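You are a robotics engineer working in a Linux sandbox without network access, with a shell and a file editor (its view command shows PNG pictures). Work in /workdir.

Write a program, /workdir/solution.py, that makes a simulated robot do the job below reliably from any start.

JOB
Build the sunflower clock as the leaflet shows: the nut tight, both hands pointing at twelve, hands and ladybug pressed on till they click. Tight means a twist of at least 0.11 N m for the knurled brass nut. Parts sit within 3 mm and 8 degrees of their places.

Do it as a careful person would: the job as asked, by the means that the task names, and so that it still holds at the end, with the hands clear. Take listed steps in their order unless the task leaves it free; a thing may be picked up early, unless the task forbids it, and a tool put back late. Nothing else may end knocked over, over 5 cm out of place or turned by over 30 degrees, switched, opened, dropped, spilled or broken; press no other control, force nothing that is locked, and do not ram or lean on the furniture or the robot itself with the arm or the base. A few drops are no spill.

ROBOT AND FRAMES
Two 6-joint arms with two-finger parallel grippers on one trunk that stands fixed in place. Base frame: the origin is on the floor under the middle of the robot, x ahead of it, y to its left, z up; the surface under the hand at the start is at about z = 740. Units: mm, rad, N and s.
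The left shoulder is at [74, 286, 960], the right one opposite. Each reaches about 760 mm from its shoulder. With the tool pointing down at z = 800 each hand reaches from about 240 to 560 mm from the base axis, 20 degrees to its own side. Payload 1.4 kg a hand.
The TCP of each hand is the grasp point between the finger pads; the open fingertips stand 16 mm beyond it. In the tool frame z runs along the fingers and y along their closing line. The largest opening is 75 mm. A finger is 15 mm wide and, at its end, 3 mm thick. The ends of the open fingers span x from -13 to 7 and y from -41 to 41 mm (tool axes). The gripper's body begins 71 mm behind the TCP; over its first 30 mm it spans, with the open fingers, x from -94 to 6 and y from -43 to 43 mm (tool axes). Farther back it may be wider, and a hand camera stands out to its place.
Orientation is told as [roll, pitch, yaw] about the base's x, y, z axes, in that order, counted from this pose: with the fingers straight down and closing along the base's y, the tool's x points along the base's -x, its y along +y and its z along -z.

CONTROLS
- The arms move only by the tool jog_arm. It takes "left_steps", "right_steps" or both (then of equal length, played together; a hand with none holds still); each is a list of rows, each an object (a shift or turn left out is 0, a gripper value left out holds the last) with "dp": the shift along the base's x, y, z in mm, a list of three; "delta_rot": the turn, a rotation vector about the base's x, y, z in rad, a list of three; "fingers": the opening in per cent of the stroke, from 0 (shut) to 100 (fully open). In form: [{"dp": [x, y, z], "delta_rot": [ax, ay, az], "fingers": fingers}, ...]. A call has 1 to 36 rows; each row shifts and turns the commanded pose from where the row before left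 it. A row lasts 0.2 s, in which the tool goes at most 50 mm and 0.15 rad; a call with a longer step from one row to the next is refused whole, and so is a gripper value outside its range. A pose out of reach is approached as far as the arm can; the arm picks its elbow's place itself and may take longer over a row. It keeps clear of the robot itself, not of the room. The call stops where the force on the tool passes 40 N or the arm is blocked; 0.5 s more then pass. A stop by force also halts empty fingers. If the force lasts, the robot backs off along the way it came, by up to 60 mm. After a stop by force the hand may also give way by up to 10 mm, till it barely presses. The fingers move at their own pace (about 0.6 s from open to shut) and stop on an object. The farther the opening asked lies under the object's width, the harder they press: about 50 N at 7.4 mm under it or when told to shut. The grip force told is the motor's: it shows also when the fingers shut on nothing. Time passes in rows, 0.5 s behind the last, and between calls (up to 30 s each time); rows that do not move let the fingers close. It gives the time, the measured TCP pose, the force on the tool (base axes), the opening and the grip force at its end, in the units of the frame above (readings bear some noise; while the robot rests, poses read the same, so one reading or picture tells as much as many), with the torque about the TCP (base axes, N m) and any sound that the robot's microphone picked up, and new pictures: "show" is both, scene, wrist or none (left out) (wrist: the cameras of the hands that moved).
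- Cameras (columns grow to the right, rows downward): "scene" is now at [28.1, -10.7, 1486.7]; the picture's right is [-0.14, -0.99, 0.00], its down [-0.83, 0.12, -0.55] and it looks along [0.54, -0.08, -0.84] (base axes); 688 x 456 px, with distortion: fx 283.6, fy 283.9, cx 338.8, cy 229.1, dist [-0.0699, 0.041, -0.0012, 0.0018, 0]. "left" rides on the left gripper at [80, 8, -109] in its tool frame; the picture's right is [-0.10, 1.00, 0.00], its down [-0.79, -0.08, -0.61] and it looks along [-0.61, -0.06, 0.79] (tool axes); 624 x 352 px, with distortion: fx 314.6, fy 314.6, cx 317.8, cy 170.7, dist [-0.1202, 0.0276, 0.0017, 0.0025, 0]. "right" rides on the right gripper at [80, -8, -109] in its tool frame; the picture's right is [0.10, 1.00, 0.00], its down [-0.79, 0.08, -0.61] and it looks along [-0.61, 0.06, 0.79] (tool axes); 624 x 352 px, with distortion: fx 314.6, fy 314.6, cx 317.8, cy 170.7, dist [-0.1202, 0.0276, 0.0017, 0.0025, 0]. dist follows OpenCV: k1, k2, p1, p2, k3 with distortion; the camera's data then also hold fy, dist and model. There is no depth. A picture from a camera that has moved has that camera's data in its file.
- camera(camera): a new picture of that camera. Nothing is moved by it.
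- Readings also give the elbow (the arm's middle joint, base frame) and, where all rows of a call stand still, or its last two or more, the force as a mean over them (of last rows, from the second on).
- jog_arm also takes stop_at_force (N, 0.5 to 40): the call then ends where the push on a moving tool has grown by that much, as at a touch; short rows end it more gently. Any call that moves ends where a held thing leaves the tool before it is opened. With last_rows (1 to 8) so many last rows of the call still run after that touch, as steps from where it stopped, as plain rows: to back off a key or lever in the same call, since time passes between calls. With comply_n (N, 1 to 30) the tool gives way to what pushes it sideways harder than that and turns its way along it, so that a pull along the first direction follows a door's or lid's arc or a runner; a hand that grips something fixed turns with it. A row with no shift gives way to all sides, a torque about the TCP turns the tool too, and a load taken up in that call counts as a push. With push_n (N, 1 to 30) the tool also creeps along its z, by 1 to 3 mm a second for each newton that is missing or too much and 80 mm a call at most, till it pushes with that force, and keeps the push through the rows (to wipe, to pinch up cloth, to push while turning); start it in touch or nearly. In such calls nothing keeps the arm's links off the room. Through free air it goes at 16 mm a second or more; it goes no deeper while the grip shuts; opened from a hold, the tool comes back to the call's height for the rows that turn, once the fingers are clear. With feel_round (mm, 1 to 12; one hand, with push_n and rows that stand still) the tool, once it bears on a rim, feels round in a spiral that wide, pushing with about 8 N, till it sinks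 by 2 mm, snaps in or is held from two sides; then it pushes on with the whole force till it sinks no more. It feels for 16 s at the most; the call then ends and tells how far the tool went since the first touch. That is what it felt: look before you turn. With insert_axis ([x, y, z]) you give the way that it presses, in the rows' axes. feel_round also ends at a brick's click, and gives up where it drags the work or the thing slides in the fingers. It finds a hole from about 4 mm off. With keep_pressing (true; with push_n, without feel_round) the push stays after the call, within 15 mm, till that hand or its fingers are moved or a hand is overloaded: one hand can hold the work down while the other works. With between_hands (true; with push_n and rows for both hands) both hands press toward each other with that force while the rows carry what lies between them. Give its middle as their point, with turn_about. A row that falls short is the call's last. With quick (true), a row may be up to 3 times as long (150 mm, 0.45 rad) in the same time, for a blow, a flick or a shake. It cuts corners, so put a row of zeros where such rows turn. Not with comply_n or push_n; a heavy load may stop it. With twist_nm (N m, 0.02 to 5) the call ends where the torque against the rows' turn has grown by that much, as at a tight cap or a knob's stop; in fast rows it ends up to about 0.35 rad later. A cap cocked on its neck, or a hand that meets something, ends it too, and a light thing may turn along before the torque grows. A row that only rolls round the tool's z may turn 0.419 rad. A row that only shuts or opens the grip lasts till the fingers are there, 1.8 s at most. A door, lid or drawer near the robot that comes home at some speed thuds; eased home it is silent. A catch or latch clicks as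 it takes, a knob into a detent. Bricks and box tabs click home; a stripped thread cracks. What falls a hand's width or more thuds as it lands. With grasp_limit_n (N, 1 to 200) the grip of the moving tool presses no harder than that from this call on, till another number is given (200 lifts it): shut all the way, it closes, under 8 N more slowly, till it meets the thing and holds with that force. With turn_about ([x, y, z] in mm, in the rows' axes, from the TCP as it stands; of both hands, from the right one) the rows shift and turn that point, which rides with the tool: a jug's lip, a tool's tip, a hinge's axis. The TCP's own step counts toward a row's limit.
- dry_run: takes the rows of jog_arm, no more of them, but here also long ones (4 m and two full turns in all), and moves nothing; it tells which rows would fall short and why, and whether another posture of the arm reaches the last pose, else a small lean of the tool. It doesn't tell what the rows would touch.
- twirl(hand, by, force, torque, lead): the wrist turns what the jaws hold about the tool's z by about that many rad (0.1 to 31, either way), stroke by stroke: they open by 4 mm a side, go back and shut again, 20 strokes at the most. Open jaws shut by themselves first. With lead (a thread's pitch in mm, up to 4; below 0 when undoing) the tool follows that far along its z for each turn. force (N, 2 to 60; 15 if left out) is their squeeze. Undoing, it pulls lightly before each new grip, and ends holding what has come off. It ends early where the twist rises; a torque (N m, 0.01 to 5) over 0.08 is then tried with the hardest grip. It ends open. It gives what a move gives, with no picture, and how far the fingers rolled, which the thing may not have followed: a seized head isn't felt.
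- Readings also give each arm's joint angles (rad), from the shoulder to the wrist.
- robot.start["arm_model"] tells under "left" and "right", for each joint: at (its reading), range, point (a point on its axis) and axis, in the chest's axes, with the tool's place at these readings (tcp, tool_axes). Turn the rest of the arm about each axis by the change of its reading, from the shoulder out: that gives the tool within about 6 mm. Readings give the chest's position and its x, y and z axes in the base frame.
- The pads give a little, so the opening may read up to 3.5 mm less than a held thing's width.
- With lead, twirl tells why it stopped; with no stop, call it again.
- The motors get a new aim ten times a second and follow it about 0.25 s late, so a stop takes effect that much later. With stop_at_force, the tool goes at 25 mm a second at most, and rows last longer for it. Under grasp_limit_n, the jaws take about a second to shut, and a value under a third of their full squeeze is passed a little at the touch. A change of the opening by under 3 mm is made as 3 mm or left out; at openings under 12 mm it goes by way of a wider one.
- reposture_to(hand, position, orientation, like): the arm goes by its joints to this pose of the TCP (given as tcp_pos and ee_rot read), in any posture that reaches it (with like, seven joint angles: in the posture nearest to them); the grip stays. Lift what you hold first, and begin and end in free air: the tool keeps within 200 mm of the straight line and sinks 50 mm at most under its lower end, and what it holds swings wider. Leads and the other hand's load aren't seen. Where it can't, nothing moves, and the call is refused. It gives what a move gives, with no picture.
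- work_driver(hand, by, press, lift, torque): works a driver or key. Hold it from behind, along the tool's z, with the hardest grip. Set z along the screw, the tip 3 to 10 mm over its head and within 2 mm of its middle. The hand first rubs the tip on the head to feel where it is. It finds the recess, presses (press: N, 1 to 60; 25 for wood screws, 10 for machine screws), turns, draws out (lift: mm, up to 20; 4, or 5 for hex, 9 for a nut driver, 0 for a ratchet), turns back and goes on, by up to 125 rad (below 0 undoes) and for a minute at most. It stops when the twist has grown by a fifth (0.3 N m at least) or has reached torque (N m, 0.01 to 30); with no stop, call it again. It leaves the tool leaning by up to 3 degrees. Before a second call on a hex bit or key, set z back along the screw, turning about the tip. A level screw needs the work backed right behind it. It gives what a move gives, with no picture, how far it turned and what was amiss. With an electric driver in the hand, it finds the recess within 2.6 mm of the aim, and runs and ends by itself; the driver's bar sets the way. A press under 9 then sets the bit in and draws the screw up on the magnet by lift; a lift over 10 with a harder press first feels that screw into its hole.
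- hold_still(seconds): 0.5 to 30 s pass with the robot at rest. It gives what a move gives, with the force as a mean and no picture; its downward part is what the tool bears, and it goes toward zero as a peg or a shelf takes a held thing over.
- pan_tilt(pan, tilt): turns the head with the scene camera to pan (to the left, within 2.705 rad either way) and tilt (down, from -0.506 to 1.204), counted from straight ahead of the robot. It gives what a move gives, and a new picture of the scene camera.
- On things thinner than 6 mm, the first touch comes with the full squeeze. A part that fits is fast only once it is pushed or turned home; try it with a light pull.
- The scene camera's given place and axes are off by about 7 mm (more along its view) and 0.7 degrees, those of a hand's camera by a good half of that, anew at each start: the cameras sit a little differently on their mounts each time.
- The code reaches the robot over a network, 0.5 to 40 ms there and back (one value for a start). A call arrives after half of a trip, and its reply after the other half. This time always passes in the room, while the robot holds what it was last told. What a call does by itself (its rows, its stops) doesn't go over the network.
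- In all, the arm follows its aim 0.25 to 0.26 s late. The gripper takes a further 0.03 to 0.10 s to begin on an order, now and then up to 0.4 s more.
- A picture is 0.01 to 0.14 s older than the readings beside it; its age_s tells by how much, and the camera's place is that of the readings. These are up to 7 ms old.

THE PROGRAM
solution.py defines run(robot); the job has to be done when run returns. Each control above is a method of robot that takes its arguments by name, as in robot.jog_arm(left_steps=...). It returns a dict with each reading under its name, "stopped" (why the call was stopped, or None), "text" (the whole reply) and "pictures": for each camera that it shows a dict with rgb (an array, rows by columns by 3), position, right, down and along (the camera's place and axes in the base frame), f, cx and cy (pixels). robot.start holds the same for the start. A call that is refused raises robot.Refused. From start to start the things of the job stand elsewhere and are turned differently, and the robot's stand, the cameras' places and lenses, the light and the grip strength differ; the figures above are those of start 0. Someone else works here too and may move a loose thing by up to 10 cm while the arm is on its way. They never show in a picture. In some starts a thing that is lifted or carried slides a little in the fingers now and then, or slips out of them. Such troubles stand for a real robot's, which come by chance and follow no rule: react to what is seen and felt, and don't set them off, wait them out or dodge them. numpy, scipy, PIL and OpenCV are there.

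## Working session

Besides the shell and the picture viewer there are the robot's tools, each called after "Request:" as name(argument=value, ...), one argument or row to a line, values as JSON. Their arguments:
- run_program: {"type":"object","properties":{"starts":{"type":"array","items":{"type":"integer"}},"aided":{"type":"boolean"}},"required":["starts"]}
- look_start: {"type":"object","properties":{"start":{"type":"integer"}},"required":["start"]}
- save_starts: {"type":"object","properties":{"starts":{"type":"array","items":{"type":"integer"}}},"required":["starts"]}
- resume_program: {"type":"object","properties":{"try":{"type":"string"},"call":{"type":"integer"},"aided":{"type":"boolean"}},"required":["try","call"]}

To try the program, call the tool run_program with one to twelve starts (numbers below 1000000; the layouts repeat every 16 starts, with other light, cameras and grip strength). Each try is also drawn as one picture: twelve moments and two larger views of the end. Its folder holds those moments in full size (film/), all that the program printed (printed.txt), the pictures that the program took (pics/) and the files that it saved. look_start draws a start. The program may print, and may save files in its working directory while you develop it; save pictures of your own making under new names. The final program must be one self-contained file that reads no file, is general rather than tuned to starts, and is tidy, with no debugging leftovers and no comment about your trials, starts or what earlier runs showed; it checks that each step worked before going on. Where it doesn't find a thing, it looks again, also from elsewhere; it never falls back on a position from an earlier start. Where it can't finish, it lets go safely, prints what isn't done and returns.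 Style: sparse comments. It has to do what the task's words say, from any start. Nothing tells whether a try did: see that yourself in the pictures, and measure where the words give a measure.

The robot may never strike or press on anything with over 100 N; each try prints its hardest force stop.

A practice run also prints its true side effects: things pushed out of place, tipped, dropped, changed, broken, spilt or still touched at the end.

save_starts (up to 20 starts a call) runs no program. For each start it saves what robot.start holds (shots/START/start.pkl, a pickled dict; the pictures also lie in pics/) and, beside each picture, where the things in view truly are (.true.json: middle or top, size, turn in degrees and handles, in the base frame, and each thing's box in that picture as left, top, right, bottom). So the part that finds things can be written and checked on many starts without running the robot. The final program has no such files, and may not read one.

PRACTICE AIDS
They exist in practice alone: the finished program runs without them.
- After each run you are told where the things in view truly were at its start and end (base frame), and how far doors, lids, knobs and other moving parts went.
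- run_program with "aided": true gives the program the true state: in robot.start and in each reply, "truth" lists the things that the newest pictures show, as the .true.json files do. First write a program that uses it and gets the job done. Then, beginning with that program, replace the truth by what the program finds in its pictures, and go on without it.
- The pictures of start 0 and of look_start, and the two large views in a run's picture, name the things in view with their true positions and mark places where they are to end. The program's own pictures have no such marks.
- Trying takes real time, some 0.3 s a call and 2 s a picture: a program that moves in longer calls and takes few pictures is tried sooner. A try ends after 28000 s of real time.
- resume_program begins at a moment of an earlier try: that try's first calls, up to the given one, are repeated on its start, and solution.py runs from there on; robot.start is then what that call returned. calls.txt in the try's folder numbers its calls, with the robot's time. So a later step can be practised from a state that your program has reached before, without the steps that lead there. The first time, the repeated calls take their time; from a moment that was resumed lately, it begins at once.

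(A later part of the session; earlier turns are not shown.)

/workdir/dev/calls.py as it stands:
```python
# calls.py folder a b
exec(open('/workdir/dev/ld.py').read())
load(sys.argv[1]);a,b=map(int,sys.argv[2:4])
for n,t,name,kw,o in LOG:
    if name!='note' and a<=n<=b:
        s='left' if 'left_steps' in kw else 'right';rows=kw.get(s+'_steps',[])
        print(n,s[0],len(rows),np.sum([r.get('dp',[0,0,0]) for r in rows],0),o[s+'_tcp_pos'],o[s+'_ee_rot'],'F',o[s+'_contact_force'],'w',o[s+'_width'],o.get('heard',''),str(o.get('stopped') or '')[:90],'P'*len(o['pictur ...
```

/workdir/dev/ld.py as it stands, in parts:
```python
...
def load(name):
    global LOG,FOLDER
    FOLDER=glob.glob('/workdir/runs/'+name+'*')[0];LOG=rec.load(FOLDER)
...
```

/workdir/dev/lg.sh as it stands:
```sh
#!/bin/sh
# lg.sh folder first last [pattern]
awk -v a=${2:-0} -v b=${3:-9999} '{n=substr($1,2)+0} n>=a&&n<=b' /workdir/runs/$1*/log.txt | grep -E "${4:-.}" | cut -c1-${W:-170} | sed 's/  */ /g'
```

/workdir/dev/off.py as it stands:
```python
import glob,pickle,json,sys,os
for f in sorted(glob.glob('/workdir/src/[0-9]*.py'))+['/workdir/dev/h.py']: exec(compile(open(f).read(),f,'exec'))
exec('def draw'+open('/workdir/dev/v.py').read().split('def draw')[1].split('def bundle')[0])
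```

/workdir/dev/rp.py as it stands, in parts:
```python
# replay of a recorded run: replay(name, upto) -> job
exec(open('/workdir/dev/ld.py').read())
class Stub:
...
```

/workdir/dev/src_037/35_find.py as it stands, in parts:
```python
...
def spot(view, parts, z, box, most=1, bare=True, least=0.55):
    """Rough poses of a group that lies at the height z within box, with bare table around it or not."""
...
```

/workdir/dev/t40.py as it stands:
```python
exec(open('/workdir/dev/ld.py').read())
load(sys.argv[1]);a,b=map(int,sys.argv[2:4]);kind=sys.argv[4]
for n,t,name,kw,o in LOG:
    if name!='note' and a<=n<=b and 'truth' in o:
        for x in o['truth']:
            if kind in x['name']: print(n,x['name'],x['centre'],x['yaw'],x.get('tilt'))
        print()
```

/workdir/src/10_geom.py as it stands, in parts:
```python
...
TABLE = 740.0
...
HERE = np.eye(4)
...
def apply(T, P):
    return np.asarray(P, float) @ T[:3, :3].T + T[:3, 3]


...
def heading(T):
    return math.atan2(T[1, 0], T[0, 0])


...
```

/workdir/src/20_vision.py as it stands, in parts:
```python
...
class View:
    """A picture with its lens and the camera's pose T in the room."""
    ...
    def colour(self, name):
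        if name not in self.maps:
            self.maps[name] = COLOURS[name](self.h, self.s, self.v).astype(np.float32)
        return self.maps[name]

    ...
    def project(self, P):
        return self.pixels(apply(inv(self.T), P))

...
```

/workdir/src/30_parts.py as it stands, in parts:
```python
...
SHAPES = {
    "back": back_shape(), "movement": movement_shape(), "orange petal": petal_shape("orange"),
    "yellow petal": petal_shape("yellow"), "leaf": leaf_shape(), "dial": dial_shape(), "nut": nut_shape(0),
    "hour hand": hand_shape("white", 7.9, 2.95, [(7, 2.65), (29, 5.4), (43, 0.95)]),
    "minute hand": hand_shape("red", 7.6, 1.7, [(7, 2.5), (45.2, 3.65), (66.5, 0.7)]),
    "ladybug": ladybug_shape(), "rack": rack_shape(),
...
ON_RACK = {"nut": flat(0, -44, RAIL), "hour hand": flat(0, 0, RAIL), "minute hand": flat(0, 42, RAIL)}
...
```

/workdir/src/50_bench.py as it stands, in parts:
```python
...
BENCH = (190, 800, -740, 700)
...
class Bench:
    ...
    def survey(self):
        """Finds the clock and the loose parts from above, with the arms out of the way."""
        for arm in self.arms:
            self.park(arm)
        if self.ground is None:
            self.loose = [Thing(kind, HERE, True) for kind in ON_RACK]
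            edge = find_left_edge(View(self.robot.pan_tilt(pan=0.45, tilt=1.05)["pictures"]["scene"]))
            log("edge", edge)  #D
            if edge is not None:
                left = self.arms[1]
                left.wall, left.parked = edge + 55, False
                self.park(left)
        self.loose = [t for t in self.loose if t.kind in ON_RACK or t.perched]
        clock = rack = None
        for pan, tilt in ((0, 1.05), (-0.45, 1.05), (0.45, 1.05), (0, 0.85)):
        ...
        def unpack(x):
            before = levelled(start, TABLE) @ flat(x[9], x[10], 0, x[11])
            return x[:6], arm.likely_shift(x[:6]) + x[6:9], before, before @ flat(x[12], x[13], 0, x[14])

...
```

```bash
cd /workdir && cat dev/pk.py | head -30; python dev/pk.py 041_start73 4,5,6,7 2 1 1; cat src/20_vision.py | sed -n 1,130p
```

```text
# pk.py folder calls [cols] [scale] [gamma]
import sys,glob;sys.path.insert(0,'/workdir/dev');import rec,cv2,numpy as np
d=glob.glob('/workdir/runs/'+sys.argv[1]+'*')[0];L=rec.load(d)
spec=sys.argv[2];cols=int(sys.argv[3]) if len(sys.argv)>3 else 3;sc=float(sys.argv[4]) if len(sys.argv)>4 else 1;g=float(sys.argv[5]) if len(sys.argv)>5 else 1
want=set()
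for s in spec.split(','):
    a=list(map(int,s.split(':')));want|=set(range(a[0],a[1]+1,*a[2:])) if len(a)>1 else {a[0]}
ims=[]
for n,tag,name,kw,o in L:
    if name=='note' or n not in want: continue
    for k,p in rec.unpack(o)['pictures'].items():
        im=(255*(p['rgb'][:,:,::-1]/255.)**g).astype(np.uint8)
        if k!='scene': im=cv2.rotate(im,1)
        im=cv2.resize(im,None,fx=sc,fy=sc,interpolation=cv2.INTER_CUBIC if sc>1 else cv2.INTER_AREA)
        cv2.putText(im,'%d %s'%(n,k[0]),(4,16),0,.55,(0,255,255),2);ims.append(im)
h=max(i.shape[0] for i in ims);w=max(i.shape[1] for i in ims)
ims=[cv2.copyMakeBorder(i,0,h-i.shape[0],0,w-i.shape[1],0) for i in ims]
while len(ims)%cols: ims.append(np.zeros_like(ims[0]))
cv2.imwrite('/workdir/view/s.png',np.vstack([np.hstack(ims[k:k+cols]) for k in range(0,len(ims),cols)]))


# ---------------------------------------------------------------- pictures

def ramp(x, a, b):
    return np.clip((x - a) / (b - a), 0, 1)


def band(x, a, b, c, d):
    return ramp(x, a, b) * ramp(x, d, c)


# Membership in a colour class by hue, saturation and value (the table's value is 1).
COLOURS = {
    "green": lambda h, s, v: band(h, 72, 88, 150, 170) * ramp(s, 0.2, 0.45) * ramp(v, 0.05, 0.12),
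    "leaf": lambda h, s, v: band(h, 66, 78, 112, 125) * ramp(s, 0.3, 0.6) * ramp(v, 0.15, 0.3),
    "yellow": lambda h, s, v: band(h, 30, 38, 62, 75) * ramp(s, 0.35, 0.65) * ramp(v, 0.3, 0.5),
    "orange": lambda h, s, v: band(h, 4, 11, 30, 42) * ramp(s, 0.35, 0.65) * ramp(v, 0.3, 0.5),
    "red": lambda h, s, v: band(h, -30, -15, 10, 22) * ramp(s, 0.35, 0.6) * ramp(v, 0.25, 0.45),
    "wood": lambda h, s, v: band(h, 10, 22, 55, 80) * ramp(s, 0.1, 0.22) * ramp(v, 0.3, 0.55),
    "brass": lambda h, s, v: band(h, 15, 25, 58, 70) * ramp(s, 0.6, 0.8) * ramp(v, 0.2, 0.35),
    "pin": lambda h, s, v: band(h, 10, 20, 60, 76) * ramp(s, 0.4, 0.65),
    "brown": lambda h, s, v: band(h, -25, -8, 35, 50) * ramp(s, 0.18, 0.42) * ramp(v, 1.35, 1.0),
    "white": lambda h, s, v: ramp(s, 0.38, 0.18) * ramp(v, 0.6, 1.0),
    "black": lambda h, s, v: ramp(v, 0.75, 0.4),
    "dark": lambda h, s, v: ramp(np.log(v + 0.03), -0.2, -1.75),
    "bright": lambda h, s, v: ramp(s, 0.3, 0.18) * ramp(v, 1.2, 1.4),
    "table": lambda h, s, v: ramp(s, 0.3, 0.18) * band(v, 0.4, 0.6, 1.25, 1.45),
}


class View:
    """A picture with its lens and the camera's pose T in the room."""

    def __init__(self, pic, T=None):
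        self.K = np.array([[pic["f"], 0, pic["cx"]], [0, pic["fy"], pic["cy"]], [0, 0, 1]])
        self.dist = np.array(pic["dist"], float)
        given = pose(pic["position"], np.array([pic["right"], pic["down"], pic["along"]]).T)
        self.T = given if T is None else T
        self.raw = pic["rgb"]
        self.size = np.array(self.raw.shape[1::-1])
        rgb = self.raw.astype(np.float32)
        few = rgb[::3, ::3].reshape(-1, 3)
        top = few.max(1)
        grey = (top - few.min(1) < 0.24 * top) & (top > 70) & (top < 225)
        table = np.median(few[grey], axis=0) if grey.sum() > 300 else np.array([135.0, 132.0, 128.0])
        self.rgb = cv2.GaussianBlur(rgb / table.astype(np.float32), (0, 0), 0.6)
        h, self.s, self.v = cv2.split(cv2.cvtColor(self.rgb, cv2.COLOR_RGB2HSV))
        self.h = np.where(h > 270, h - 360, h)
        self.maps, self.hand = {}, []

    def colour(self, name):
        if name not in self.maps:
            self.maps[name] = COLOURS[name](self.h, self.s, self.v).astype(np.float32)
        return self.maps[name]

    def pixels(self, X):
        """Pixels of points given in the camera's frame."""
        k1, k2, p1, p2, k3 = self.dist
        z = np.maximum(X[..., 2], 1.0)
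        x, y = np.clip(X[..., 0] / z, -3, 3), np.clip(X[..., 1] / z, -3, 3)
        r = x * x + y * y
        g = 1 + r * (k1 + r * (k2 + r * k3))
        u = x * g + 2 * p1 * x * y + p2 * (r + 2 * x * x)
        w = y * g + 2 * p2 * x * y + p1 * (r + 2 * y * y)
        return np.stack([u * self.K[0, 0] + self.K[0, 2], w * self.K[1, 1] + self.K[1, 2]], -1)

    def project(self, P):
        return self.pixels(apply(inv(self.T), P))

    def rays(self, uv):
        """Directions in the camera's frame, with a depth of 1."""
        uv = np.asarray(uv, float).reshape(-1, 1, 2)
        xy = cv2.undistortPointsIter(uv, self.K, self.dist, None, None, (1, 12, 0)).reshape(-1, 2)
        return np.c_[xy, np.ones(len(xy))]

    def onto(self, uv, z):
        d = self.rays(uv) @ self.T[:3, :3].T
        return self.T[:3, 3] + d * ((z - self.T[2, 3]) / np.minimum(d[:, 2], -1e-3))[:, None]

    def masked(self):
        """Where the camera's own gripper fills the picture."""
        mask = np.zeros(self.v.shape, np.uint8)
        for shape, T in self.hand:
            X = apply(T, shape.points)
            for k in range(len(shape.colours)):
                mine = X[(shape.solid == k) & (np.hypot(X[:, 0], X[:, 1]) < 1.7 * X[:, 2])]
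                if len(mine):
                    cv2.fillConvexPoly(mask, cv2.convexHull(self.pixels(mine).round().astype(np.int32)), 1)
        return cv2.dilate(mask, np.ones((7, 7), np.uint8))

    def within(self, uv, margin=0):
        return ((uv >= margin) & (uv <= self.size - 1 - margin)).all(-1)


def sample(image, uv):
    uv = uv.astype(np.float32)
    return cv2.remap(image, uv[..., 0], uv[..., 1], cv2.INTER_LINEAR, borderMode=cv2.BORDER_REPLICATE)


class Shape:
    """Solids as (colour, rings from bottom to top), and holes as (colour, outline, colour inside)."""

    def __init__(self, solids, holes=(), step=2.0):
        self.colours = [c for c, _ in solids]
        self.corners = np.vstack([r for _, rings in solids for r in rings])
        self.blocks = [np.vstack(rings) for _, rings in solids]
        self.rims = [rim for _, rim, _ in holes]
        self.radius, self.top = np.linalg.norm(self.corners[:, :2], axis=1).max(), self.corners[:, 2].max()
        self.middle = (self.blocks[0].max(0) + self.blocks[0].min(0)) / 2
        self.bound = np.linalg.norm(self.corners - self.middle, axis=1).max()
        self.planes, self.balls, edges = [], [], []
        for k, (_, rings) in enumerate(solids):
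            pts = np.vstack(rings)
            eq = ConvexHull(pts).equations
            self.planes.append(eq[np.unique(eq.round(3), axis=0, return_index=True)[1]])
            mid = (pts.max(0) + pts.min(0)) / 2
            self.balls.append((mid, np.linalg.norm(pts - mid, axis=1).max()))
            nxt = [np.roll(r, -1, 0) for r in rings]
            sides = [unit(np.cross(b1 - a0, b0 - a1) * -1) for a0, a1, b0, b1 in zip(rings, nxt, rings[1:], nxt[1:])]
            sides = [s * np.sign((s * (r - r.mean(0))).sum()) for s, r in zip(sides, rings)]
            caps = [np.tile(unit(np.cross(r, n).sum(0)) * sign, (len(r), 1))
                    for r, n, sign in ((rings[0], nxt[0], -1), (rings[-1], nxt[-1], 1))]
            faces = [caps[0]] + sides + [caps[1]]
            for i, r in enumerate(rings):
                edges += [(*e, k, -1) for e in zip(r, nxt[i], faces[i], faces[i + 1])]
            for i, s in enumerate(sides):
                edges += [(*e, k, -1) for e in zip(rings[i], rings[i + 1], np.roll(s, 1, 0), s)]
        self.walls, self.starts = np.vstack(self.planes), np.cumsum([0] + [len(p) for p in self.planes[:-1]])
```

View /workdir/view/s.png

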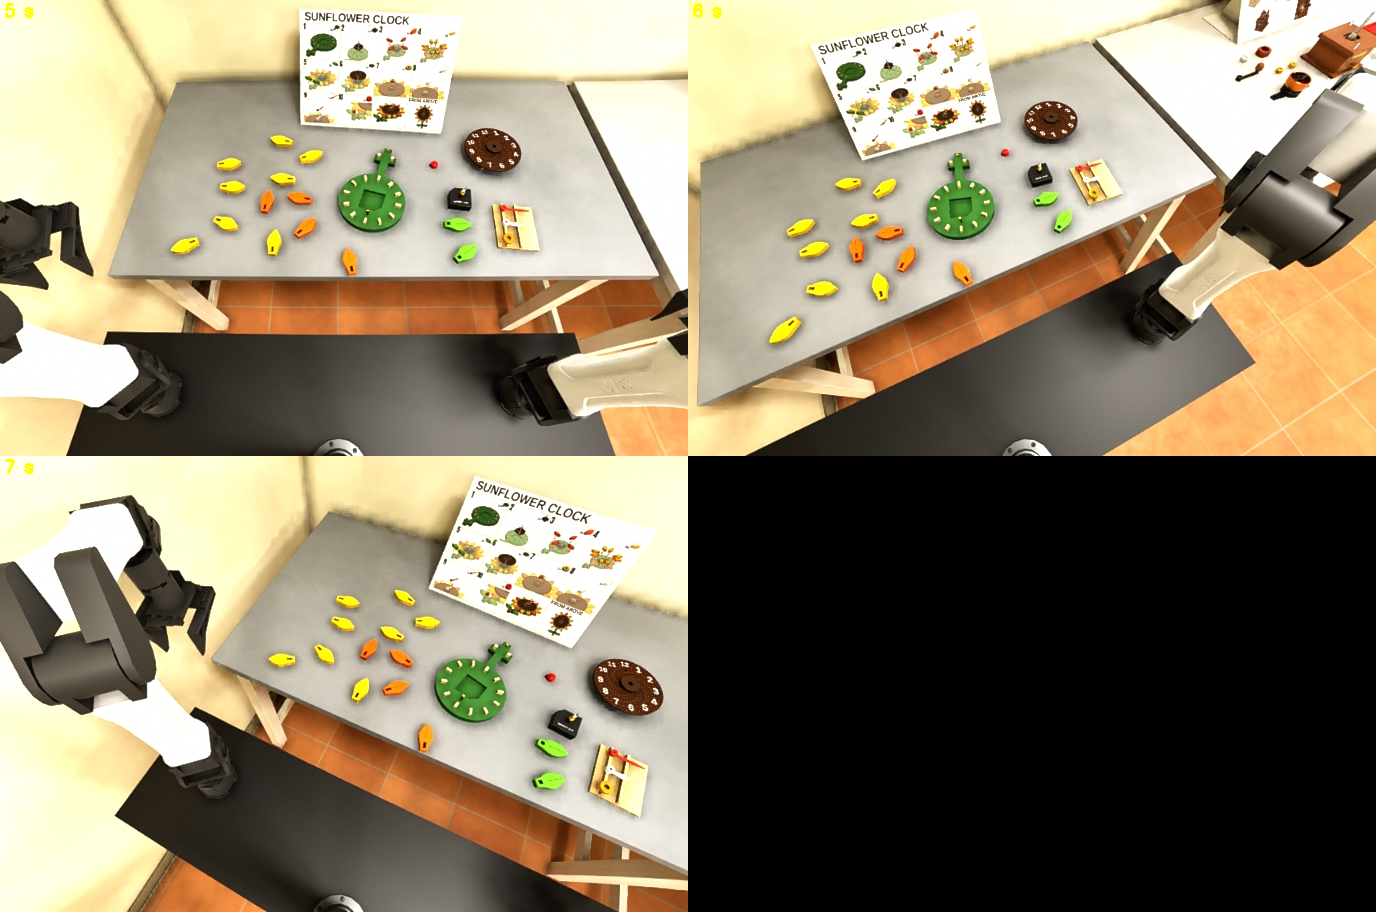

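```bash
cd /workdir && cat dev/ld.py; cat > dev/t57.py <<'E'
exec(open('/workdir/dev/ld.py').read())
load('041_start73')
for n,tag,name,kw,o in LOG:
    if name=='pan_tilt' and n in (5,6,7,8):
        r=rec.unpack(o);v=View(r['pictures']['scene'])
        parts=[(SHAPES['rack'],HERE)]+[(SHAPES[k],T) for k,T in ON_RACK.items()]
        lo=0
        for least in np.arange(0.7,0.2,-0.02):
            f=spot(v,parts,TABLE,BENCH,least=least)
            if f: print(n,least,f[0][:2,3],heading(f[0]));break
        rgb=v.raw.astype(float);print((rgb/np.maximum(v.rgb,1e-3))[200:260,100:200].reshape(-1,3).mean(0))
        if n==5:
            uv=v.project(apply(f[0],SHAPES['rack'].middle)).round().astype(int);sl=np.s_[uv[1]-40:uv[1]+40,uv[0]-40:uv[0]+40]
            im=np.hstack([v.raw[sl][...,::-1]]+[np.repeat((v.colour(c)[sl]*255).astype(np.uint8)[...,None],3,2) for c in ('wood','table','bright')])
            cv2.imwrite('/workdir/view/s.png',cv2.resize(im,None,fx=4,fy=4,interpolation=0))
            print(v.raw[uv[1]-12:uv[1]+12:4,uv[0]+14],v.h[uv[1]-12:uv[1]+12:4,uv[0]+14],v.s[uv[1]-12:uv[1]+12:4,uv[0]+14]*100)
E
python dev/t57.py
```

```text
exec(open('/workdir/dev/off.py').read())
def load(name):
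    global LOG,FOLDER
    FOLDER=glob.glob('/workdir/runs/'+name+'*')[0];LOG=rec.load(FOLDER)
def state(n):
    "job as at the last snapshot at or before call n, arms at call n"
    import io
    k,o=[(k,o) for k,t,name,kw,o in LOG if name=='note' and kw=='job' and k<=n][-1]
    J=Un(io.BytesIO(o)).load();J.__dict__.setdefault('failures',collections.Counter())
    for m,t,name,kw,o in LOG:
        if name!='note' and k<=m<=n:
            r=rec.unpack(o) if m==n else o
            for a in J.arms:
                upgrade(a)
                a.take(r)
    return J
def arm_of(J): return [a for a in J.arms if a.side in a.reply['pictures']][0]
5 0.3999999999999997 [ 457.5 -472.5] 1.5707963705062866
[178.9 171.9 153. ]
[[255 255 176]
 [255 255 193]
 [254 254 199]
 [255 255 197]
 [255 255 197]
 [255 255 201]] [69.6 74.9 78.3 77.  76.9 79.6] [22.6 15.7 12.7 13.8 13.9 12.1]
6 0.37999999999999967 [589.5 155.5] -2.8797932306872767
[176.8 168.6 145.2]
7 0.4199999999999997 [ 457.5 -468.5] 1.5707963705062866
[176.1 168.9 150.6]
8 0.5799999999999998 [ 457.5 -468.5] 1.5707963705062866
[193. 186. 169.]
```

View /workdir/view/s.png

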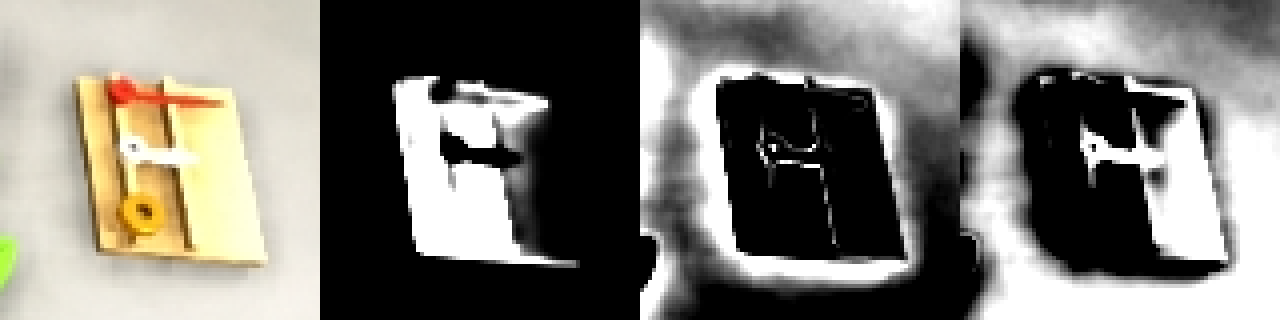

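```bash
cd /workdir && dev/lg.sh 041_start72 369 426; python dev/calls.py 041_start72 381 387; python dev/t40.py 041_start72 372 424 dial
```

```text
[369] clock 0.75 387 [0. 0.5 0.9 0.3 0.1 0.2]
[369] settled leaf 0.80 0.80 0.81 0.59 83 [-0. 0.1 -0.2 0.1 7.1 -0.2]
[369] settled yellow petal 0.00 0.00 0.00 0.00 0 [ 0. 0. -0. 0. 6.9 -0. ]
[369] settled yellow petal 0.00 0.00 0.00 0.00 0 [ 0. 0. -0. 0. 6.9 -0. ]
[369] settled orange petal 0.00 0.00 0.00 0.00 0 [ 0. -0. -0. -0. 6.9 -0. ]
[369] settled yellow petal 1.00 0.98 0.99 0.98 97 [-0.4 0.3 0.1 -1. 9.1 -0.7]
[369] settled orange petal 0.99 0.96 0.81 0.70 64 [-0.2 0.2 -0.3 -0.3 2.7 1.3]
[369] settled yellow petal 0.00 0.00 0.00 0.00 0 [-0. 0. -0. 0. 6.9 0. ]
[369] settled yellow petal 0.00 0.00 0.00 0.00 0 [-0. 0. -0. -0. 6.9 -0. ]
[369] settled orange petal 0.00 0.00 0.00 0.00 0 [ 0. 0. -0. -0. 6.9 0. ]
[369] settled yellow petal 0.99 0.99 0.99 0.99 88 [-0.2 -0.1 0.2 -0.3 7.4 -0.9]
[369] settled orange petal 0.93 0.91 0.94 0.96 69 [-0.2 0. -0. -0.3 10.9 -0.3]
[369] settled yellow petal 0.77 0.75 0.13 0.15 57 [ 0.1 0.1 0. -0.2 2.8 -1. ]
[369] settled yellow petal 1.00 0.38 0.00 0.00 2 [ 0. 0.2 -0. -0.1 6.8 -0.9]
[369] settled leaf 0.78 0.80 0.70 0.75 18 [-0.7 -0.2 0.2 0.1 5.5 0.2]
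[369] settled leaf 0.80 0.80 0.81 0.59 83 [-0. 0.1 -0.2 0.1 7.1 -0.2]
[369] PLAN dial [ 651.8 -414.2] ('right', -0.63, 0.52) seat [0. 0.] via [410. 120.]
[370] clock 0.82 925 [ 1.5 -1.4 -1.1 -0.2 -0.7 -0. ]
[370] settled yellow petal 0.86 0.80 1.00 0.98 52 [-0.7 0.3 0.2 0.3 15.3 0.5]
[370] settled yellow petal 0.87 0.89 0.74 0.71 63 [-0.1 -0.2 0. 0.2 5.2 0.5]
[370] settled orange petal 1.00 0.80 0.99 1.00 93 [-0.1 -0.1 0.1 0.1 10. -0.3]
[370] settled yellow petal 1.00 1.00 1.00 1.00 84 [ 0.2 -0.1 0.4 0.1 3.5 0.2]
[370] settled yellow petal 1.00 0.97 0.99 0.99 95 [-0.1 0.2 0. -0.5 6.6 -0.2]
[370] settled orange petal 0.92 0.89 0.99 1.00 67 [-1. -0.2 1.4 -1.4 14.2 -0.5]
[370] settled yellow petal 0.98 0.98 0.98 0.98 87 [-0.1 0.4 0.2 0.1 6.9 0.3]
[370] settled leaf 0.95 0.95 0.94 0.95 85 [-0.5 -0.5 0.3 -0.3 6.5 -0.1]
[370] settled yellow petal 0.98 0.99 0.99 0.99 82 [-0.4 0.5 0. -0.1 7.1 1. ]
[370] settled orange petal 0.98 1.00 0.93 0.92 44 [-0.9 0.2 -0.1 -0. 4. -0.4]
[370] settled yellow petal 0.97 0.97 0.98 0.98 74 [-0.2 -0.2 -0. 0.3 7.2 0. ]
[370] settled orange petal 1.00 0.89 1.00 1.00 61 [-0.1 0.1 0. -0.1 9.8 -0.9]
[370] settled yellow petal 0.81 0.92 0.76 0.67 24 [ 0.3 0.1 0.1 0. 0.3 -0.4]
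[370] settled leaf 0.00 0.00 0.00 0.00 0 [ 0. -0. 0. 0. 6.9 -0. ]
[371] clock 0.82 822 [-3. 0.6 -1.2 0.1 0.2 -0. ]
[371] settled leaf 0.74 0.67 0.48 0.65 13 [0. 0.3 0.1 0.2 6.6 1.3]
[371] settled yellow petal 0.96 0.89 0.97 0.97 80 [-0.2 0. -0.2 -0. 13.4 -0.7]
[371] settled yellow petal 0.88 0.87 0.65 0.67 24 [ 0. -0.3 -0. 0.1 6. 0. ]
[371] settled orange petal 0.99 0.95 0.98 1.00 63 [-0.3 -0.5 -0. -0. 11.3 -0.2]
[371] settled yellow petal 1.00 0.94 0.94 0.91 49 [ 0.2 -0.5 0.1 -0.5 5.3 0.1]
[371] settled yellow petal 0.75 0.74 0.74 0.60 60 [-0.1 0.6 0.1 0. 6.8 0.5]
[371] settled orange petal 0.85 0.78 0.90 0.87 86 [-0.2 0.2 0.4 -0. 11.1 -0.3]
[371] settled yellow petal 0.92 0.93 0.91 0.71 75 [-0. 0.3 0.1 0.1 6.4 -0.4]
[371] settled leaf 0.00 0.00 0.00 0.00 0 [ 0. 0. 0. -0. 6.9 0. ]
[371] settled yellow petal 1.00 0.99 0.99 0.99 95 [-0.2 0.5 0.1 0.1 7.6 0.5]
[371] settled orange petal 1.00 1.00 0.79 0.79 66 [-0.3 0. -0.1 -0.4 2.6 1. ]
[371] settled yellow petal 1.00 1.00 1.00 1.00 89 [-0.3 -0.2 0.2 0.1 7.6 -0.4]
[371] settled orange petal 0.90 0.88 0.98 0.97 40 [-0.7 0.4 0. 0.1 12.2 0.2]
[371] settled yellow petal 0.89 0.88 0.89 0.60 82 [ 0.3 0. 0.3 -0.4 2.1 -0.1]
[371] PLAN dial [ 651.8 -414.2] ('right', -0.63, 0.52) seat [0. 0.] via [410. 120.]
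[372] dial lead 0.05
[372] dial 0.12 19 [ 3. -0.5 0.4 -0.1 -0. 176.8]
[372] dial lead 0.26
[372] dial 0.92 146 [ 5.4 -2.3 0.9 -0.4 -0.1 10.7]
[372] PLAN dial [ 676. -413.7] ('right', -0.63, 5.76) seat [0. 0.] via [410. 120.]
[373] dial lead 0.25
[373] dial 0.95 161 [ 0.6 -0.3 -0.7 0. 0.2 -0.1]
[375] dial lead 0.20
[375] dial 0.99 121 [ 0.4 1.2 0.3 -0. -0.2 -0.1]
[376] miss [-2.2 1.7 -0.8 0.4 0.5 0.2]
[377] dial lead 0.18
[377] dial 0.95 110 [-0.3 0.2 0.1 0. 0.1 0. ]
[378] dial lead 0.19
[378] dial 0.94 108 [-0. 0. 0. -0. 0. -0.]
[381] dial lead 0.22
[381] dial 1.00 123 [ 0.4 -0.6 4. -0.2 -0.7 -0.6]
[381] PLAN dial [408.1 118.9] ('right', 0.13, 3.14) seat [0. 0.] via None
[382] dial lead 0.20
[382] dial 1.00 162 [ 0.8 -1.1 0.5 0.3 0.6 0.4]
[383] dial lead 0.27
[383] dial 0.99 152 [ 0.5 -0.3 -0.4 0.1 0. -0.2]
[384] miss [ 0.3 0.8 -0.7 0. -0. -0.3]
[385] dial lead 0.24
[385] dial 0.63 94 [ 0.4 -0.3 0.5 -0.7 1.6 0.1]
[386] TROUBLE the right arm was stopped: stopped in row 6 (right hand): the held thing left the tool; the commanded pose is now the measured one
[391] survey [] [('nut', array([ 367., -375.])), ('hou', array([ 405., -353.])), ('min', array([ 442., -332.])), ('dia', array([396., 122.])), ('lad', array([ 585., -198.
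[391] PLAN dial [395.8 121.8] ('right', -0.35, 0.52) seat [0. 0.] via None
[392] clock 0.86 980 [ 2.9 -1.2 0.8 -0.4 -0. -0. ]
[392] settled leaf 0.00 0.00 0.00 0.00 0 [ 0. -0. 0. -0. 6.9 0. ]
[392] settled leaf 0.94 0.94 0.95 0.95 84 [-0.5 -0.1 0.1 -0.1 6.9 -0.4]
[392] settled yellow petal 0.85 0.82 1.00 1.00 53 [-0.6 0.3 0.2 0.2 14.7 0.5]
[392] settled yellow petal 0.89 0.94 0.73 0.67 62 [ 0.8 -0.3 0. 0.3 0.6 -0.5]
[392] settled orange petal 0.93 0.89 0.99 0.99 86 [-0.2 -0.2 0.3 0.1 11.2 0.2]
[392] settled yellow petal 1.00 0.99 1.00 1.00 85 [ 0.1 -0. 0.3 0.1 3.6 0.2]
[392] settled yellow petal 1.00 1.00 0.99 0.98 95 [-0.3 0.2 -0.1 -0.5 7. -0.3]
[392] settled orange petal 0.99 0.88 0.99 0.98 68 [-0.1 -0.1 0.1 -0.3 9.2 0.2]
[392] settled yellow petal 0.96 0.93 0.96 0.96 87 [-0. 0.3 0.3 0.1 6.9 0.3]
[392] settled yellow petal 0.96 0.98 0.97 0.98 82 [-0.6 0.5 0. -0. 7.3 0.9]
[392] settled orange petal 1.00 1.00 0.93 0.92 45 [-1. 0.4 -0.1 -0.1 3.1 0.1]
[392] settled yellow petal 0.94 0.93 0.94 0.94 74 [-0.3 -0.3 -0.1 0.3 7. -0.1]
[392] settled orange petal 0.99 0.92 1.00 1.00 60 [-0.1 0.1 0. -0. 10.2 -0.7]
[392] settled yellow petal 0.90 0.89 0.70 0.59 24 [ 0.1 0. 0.1 -0.1 4.3 -0.1]
[393] clock 0.85 836 [-3.1 1. -1.1 0.3 0.3 0. ]
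[393] settled leaf 0.67 0.69 0.64 0.84 9 [-0.8 0.4 4.3 -0.1 18.9 1.1]
[393] settled leaf 0.00 0.00 0.00 0.00 0 [ 0. 0. 0. -0. 6.9 -0. ]
[393] settled yellow petal 0.97 0.89 0.98 0.97 80 [-0.2 0. -0.1 0. 13.3 -0.6]
[393] settled yellow petal 0.72 0.78 0.65 0.73 26 [ 0.2 -0.5 0. 0.1 -0.1 -0.9]
[393] settled orange petal 1.00 0.99 1.00 1.00 63 [-0.1 -0.4 0. -0.1 10.6 -0.3]
[393] settled yellow petal 1.00 0.98 0.94 0.93 49 [ 0.2 -0.6 0.1 -0.4 5.3 0. ]
[393] settled yellow petal 0.75 0.74 0.75 0.61 60 [-0.1 0.5 0.1 0.1 6.9 0.5]
[393] settled orange petal 0.91 0.83 0.90 0.91 93 [-0.2 0.1 0.1 0. 9.2 -0.7]
[393] settled yellow petal 0.93 0.90 0.89 0.69 74 [ 0.2 0.3 0.1 -0.1 6.2 -0.3]
[393] settled yellow petal 0.96 0.96 0.97 0.97 95 [-0.2 0.4 0.2 0.1 7.6 0.5]
[393] settled orange petal 1.00 1.00 0.85 0.77 64 [-0.2 0.1 -0. -0.3 2.9 0.7]
[393] settled yellow petal 1.00 1.00 1.00 1.00 89 [-0.3 -0.3 0.2 0.2 7.7 -0.6]
[393] settled orange petal 0.89 0.86 0.97 0.96 39 [-0.6 0.4 0. 0. 12.1 0.7]
[393] settled yellow petal 0.87 0.86 0.87 0.64 82 [ 0.5 -0. 0.4 -0.3 1.8 -0.5]
[393] PLAN dial [395.8 121.8] ('right', -0.35, 0.52) seat [0. 0.] via None
[394] dial lead 0.01
[394] dial 0.00 47 [ -6.2 -10.9 -1.6 -0.1 0.2 90.6]
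[394] dial lead 0.00
[394] dial 0.00 43 [-1.9 0.3 -0.5 0.1 -0. 93.4]
[394] dial lead 0.25
[394] dial 1.00 148 [ -5.6 -6.2 4.2 -0.2 -0.8 120.2]
[394] PLAN dial [409. 114.4] ('right', 0.19, 3.14) seat [0. 0.] via None
[395] dial lead 0.22
[395] dial 1.00 162 [ 2.9 0.5 -0.2 0.8 -0.2 0.4]
[396] dial lead 0.29
[396] dial 0.98 151 [ 0.4 -0.1 -0.1 0.1 0.2 -0.3]
[398] miss [-0.5 1.1 0.2 0.3 -0. 0.3]
[399] dial lead 0.27
[399] dial 0.91 139 [ 0.3 -0.2 0.8 -0.3 0.4 -0.4]
[400] TROUBLE the right arm was stopped: stopped in row 6 (right hand): the held thing left the tool; the commanded pose is now the measured one
[405] survey [] [('nut', array([ 367., -379.])), ('hou', array([ 405., -357.])), ('min', array([ 442., -336.])), ('dia', array([396., 106.])), ('lad', array([ 585., -203.
[405] PLAN dial [395.8 105.8] ('right', -0.35, 0.0) seat [0. 0.] via None
[406] clock 0.84 970 [ 3.3 -1.1 0.9 -0.2 -0.4 0. ]
[406] settled leaf 0.70 1.00 0.50 0.72 3 [ 0. -0. 0. 0. 0.1 -0.2]
[406] settled leaf 0.93 0.90 0.92 0.92 83 [-0.6 -0.3 0.1 -0.2 7.3 -0.6]
[406] settled yellow petal 0.85 0.82 1.00 1.00 53 [-0.6 0.4 0.1 0.4 14.5 0.7]
[406] settled yellow petal 0.75 0.86 0.70 0.65 63 [ 0.9 -0.2 0. 0.2 0.2 -0.6]
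[406] settled orange petal 1.00 0.90 1.00 1.00 93 [-0.1 -0.1 0.1 0.2 10. -0.2]
[406] settled yellow petal 1.00 1.00 1.00 1.00 84 [ 0.1 -0.1 0.3 0.1 3.8 0.2]
[406] settled yellow petal 1.00 0.98 1.00 0.97 95 [-0.2 0.2 -0. -0.5 6.5 -0.1]
[406] settled orange petal 1.00 0.89 1.00 1.00 68 [-0.1 -0.1 0.1 -0.3 7.8 0.2]
[406] settled yellow petal 0.95 0.96 0.96 0.96 86 [-0. 0.3 0.3 0.2 6.7 0.1]
[406] settled yellow petal 0.97 0.98 0.98 0.99 82 [-0.5 0.5 0. -0. 7.2 0.8]
[406] settled orange petal 1.00 1.00 0.94 0.92 49 [-1. 0.4 -0.1 -0. 3.2 0.4]
[406] settled yellow petal 0.98 0.99 0.98 0.98 74 [-0.3 -0.2 -0.1 0.4 7.3 -0.1]
[406] settled orange petal 1.00 0.88 1.00 1.00 58 [-0. 0.1 0.1 -0.1 9.5 -0.6]
[406] settled yellow petal 0.91 0.95 0.61 0.65 23 [ 0.3 0. 0.1 -0.1 4.8 0. ]
[407] clock 0.85 848 [-3.4 0.9 -0.7 0.2 0.4 0.1]
[407] settled leaf 0.78 0.69 0.53 0.77 20 [-0.2 0.6 0.1 0.1 7.4 0.4]
[407] settled leaf 0.00 0.00 0.00 0.00 0 [0. 0. 0. 0. 6.9 0. ]
[407] settled yellow petal 0.96 0.73 0.96 0.96 78 [-0.3 0.1 -0.2 0. 13.4 -0.6]
[407] settled yellow petal 0.74 0.75 0.91 0.86 20 [ 0.5 0.2 0.1 0.1 17.2 0.3]
[407] settled orange petal 1.00 1.00 0.99 0.99 67 [-0.1 -0.4 0. 0. 11. -0.5]
[407] settled yellow petal 1.00 0.90 0.86 0.86 54 [ 0.1 -0.6 0.1 -0.1 4.9 0.5]
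[407] settled yellow petal 0.84 0.75 0.84 0.71 66 [-0.1 0.3 0.1 -0.2 6.9 0.8]
[407] settled orange petal 0.90 0.81 0.90 0.90 93 [-0.3 0. 0. 0.1 9.2 -0.7]
[407] settled yellow petal 0.91 0.92 0.92 0.72 75 [0.1 0.3 0.1 0.1 6.3 0.2]
[407] settled yellow petal 0.99 0.97 0.98 0.96 95 [-0.2 0.3 0.2 0. 7.5 0.3]
[407] settled orange petal 1.00 1.00 0.83 0.82 69 [-0.2 -0.1 -0.1 -0.7 2.9 1.1]
[407] settled yellow petal 1.00 1.00 1.00 1.00 85 [-0.3 -0.2 0.2 0.3 7.8 -0.5]
[407] settled orange petal 0.98 0.86 1.00 1.00 37 [0.3 0.2 0.1 0.1 8.2 0.4]
[407] settled yellow petal 0.86 0.87 0.87 0.57 82 [ 0.4 0.1 0.3 -0.3 2.1 -0.4]
[407] PLAN dial [395.8 105.8] ('right', -0.35, 0.0) seat [0. 0.] via None
[408] dial lead 0.00
[408] dial 0.00 47 [ -8.7 -2.5 -1.6 -0.1 0.2 -112.5]
[408] dial lead 0.01
[408] dial 0.00 44 [ 1.5 -3.5 -0.2 -0.1 0.1 94.4]
[408] dial lead 0.23
[408] dial 1.00 149 [ -9.1 -3.3 4.7 -0.5 -0.7 121.3]
[408] PLAN dial [405.5 109.3] ('right', 0.0, 3.14) seat [0. 0.] via None
[409] dial lead 0.22
[409] dial 1.00 158 [ 2.7 0.3 -0.7 0.8 -0.2 0.3]
[409] PLAN dial [403.8 111.5] ('right', 0.25, 3.14) seat [0. 0.] via None
[410] dial lead 0.21
[410] dial 1.00 160 [ 1.2 0.4 1. -0. -0.2 0.3]
[411] dial lead 0.28
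[411] dial 1.00 159 [-0.7 -0.1 -1. 0.1 0.2 -0.5]
[412] miss [ 0.3 0.8 -1.1 0.5 -0.2 -0. ]
[413] dial lead 0.27
[413] dial 0.92 144 [ 0.2 -0.1 1. -0.1 0.5 -0.2]
[414] clock 0.83 94 [ 3.5 2.3 -0.1 -0.4 -0.3 -0.1]
[414] dial lead 0.27
[414] dial 0.98 152 [-0.3 -0.2 0.3 0. -0.4 0.1]
[414] over [-6.7 -4.6 60.3 -0.2 0.5 0.3]
[415] clock 0.82 89 [-0. -0.2 -0.1 0.1 -0.3 -0.1]
[415] dial lead 0.27
[415] dial 0.93 144 [-0.2 -0.1 0.3 0. -0.3 0.1]
[415] hover [-1.4 -2.2 47.1 -0.8 0.6 0.3]
[416] clock 0.81 137 [ 0.2 -0.3 0.3 0.1 -0. 0.1]
[416] dial lead 0.26
[416] dial 0.93 145 [-0.2 -0.1 0.3 0. -0.3 0.1]
[416] hover [-0.6 0.4 29.4 -0.1 0.3 -0.4]
[418] aimed [0. 0.] [ 0.3 -1.3 23.3 -0.5 -0. 0. ]
[423] landed None [ 0.3 -1.8 4.3] [ 0.3 -1.8 1.1 0.4 -0.4 0.1] [0.8, 0.8, 4.4] 
381 r 5 [ 5.5  8.8 69.9] [409.8, 119.9, 810.4] [-0.031, -0.646, 1.56] F [-0.3, 0.0, -1.0] w 57.8   P
382 r 23 [ 10.4 -20.7  13.6] [421.5, 104.2, 837.4] [0.026, 0.119, -1.07] F [0.7, 0.4, 0.0] w 57.8   P
383 r 5 [-11.4  19.3 -51.6] [414.9, 122.5, 793.4] [0.039, 0.111, -1.056] F [0.2, -0.6, 1.4] w 57.8   P
384 r 4 [ -5.5   6.6 -23. ] [410.6, 128.1, 768.5] [0.033, 0.113, -1.056] F [0.5, 0.4, -0.4] w 57.8   
385 r 2 [0 0 0] [410.6, 128.8, 766.5] [0.033, 0.113, -1.063] F [2.8, 1.8, 2.1] w 41.0   P
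386 r 34 [  47.7 -260.5  105.3] [408.5, 110.7, 857.6] [0.067, 0.08, -0.842] F [1.2, 1.4, -0.2] w 0.0  stopped in row 6 (right hand): the held thing left the tool; the commanded pose is now the P
387 r 2 [0. 0. 0.] [407.9, 110.8, 857.2] [0.064, 0.082, -0.842] F [-0.6, 1.7, 0.2] w 0.0   
372 brown clock dial [675.0, -415.0, 771.0] -80.0 0

373 brown clock dial [675.0, -415.0, 771.0] -80.0 0

374 brown clock dial [675.0, -415.0, 771.0] -80.0 0

375 brown clock dial [675.0, -415.0, 771.0] -80.0 0

376 brown clock dial [675.0, -415.0, 771.0] -80.0 0

377 brown clock dial [675.0, -416.0, 771.0] -80.0 0

378 brown clock dial [410.0, 119.0, 764.0] 30.0 1

379 brown clock dial [412.0, 117.0, 748.0] 30.0 0

380 brown clock dial [412.0, 117.0, 748.0] 30.0 0

381 brown clock dial [412.0, 117.0, 748.0] 30.0 0

382 brown clock dial [412.0, 117.0, 748.0] 30.0 0

383 brown clock dial [412.0, 117.0, 748.0] 30.0 0

384 brown clock dial [412.0, 117.0, 748.0] 30.0 0

385 brown clock dial [413.0, 118.0, 748.0] 30.0 0

386 brown clock dial [411.0, 114.0, 748.0] 30.0 0

387 brown clock dial [411.0, 114.0, 748.0] 30.0 0

388 brown clock dial [411.0, 114.0, 748.0] 30.0 0

389 brown clock dial [411.0, 114.0, 748.0] 30.0 0

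390 brown clock dial [411.0, 114.0, 748.0] 30.0 0

391 brown clock dial [411.0, 114.0, 748.0] 30.0 0

392 brown clock dial [411.0, 114.0, 748.0] 30.0 0

393 brown clock dial [411.0, 114.0, 748.0] 30.0 0

394 brown clock dial [411.0, 114.0, 748.0] 30.0 0

395 brown clock dial [411.0, 114.0, 748.0] 30.0 0

396 brown clock dial [411.0, 114.0, 748.0] 30.0 0

397 brown clock dial [411.0, 114.0, 748.0] 30.0 0

398 brown clock dial [411.0, 114.0, 748.0] 30.0 0

399 brown clock dial [411.0, 114.0, 750.0] 30.0 0

400 brown clock dial [408.0, 109.0, 748.0] 31.0 0

401 brown clock dial [408.0, 109.0, 748.0] 31.0 0

402 brown clock dial [408.0, 109.0, 748.0] 31.0 0

403 brown clock dial [408.0, 109.0, 748.0] 31.0 0

404 brown clock dial [408.0, 109.0, 748.0] 31.0 0

405 brown clock dial [408.0, 109.0, 748.0] 31.0 0

406 brown clock dial [408.0, 109.0, 748.0] 31.0 0

407 brown clock dial [408.0, 109.0, 748.0] 31.0 0

408 brown clock dial [408.0, 109.0, 748.0] 31.0 0

409 brown clock dial [408.0, 109.0, 748.0] 31.0 0

410 brown clock dial [408.0, 109.0, 748.0] 31.0 0

411 brown clock dial [408.0, 109.0, 748.0] 31.0 0

412 brown clock dial [408.0, 109.0, 748.0] 31.0 0

413 brown clock dial [409.0, 110.0, 748.0] 31.0 0

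414 brown clock dial [449.0, -132.0, 837.0] -139.0 1

415 brown clock dial [453.0, -135.0, 824.0] -139.0 1

416 brown clock dial [456.0, -134.0, 806.0] -139.0 0

417 brown clock dial [457.0, -134.0, 806.0] -139.0 1

418 brown clock dial [455.0, -135.0, 800.0] -139.0 1

419 brown clock dial [455.0, -135.0, 799.0] -139.0 1

420 brown clock dial [454.0, -135.0, 792.0] -139.0 1

421 brown clock dial [455.0, -136.0, 781.0] -139.0 1

422 brown clock dial [455.0, -136.0, 779.0] -139.0 0

423 brown clock dial [455.0, -136.0, 778.0] -139.0 0

424 brown clock dial [455.0, -136.0, 778.0] -139.0 0
```

```bash
cd /workdir && python dev/pk.py 041_start72 382:386,396:400,412:415 4 0.55 0.8
```

```text
(no output)
```

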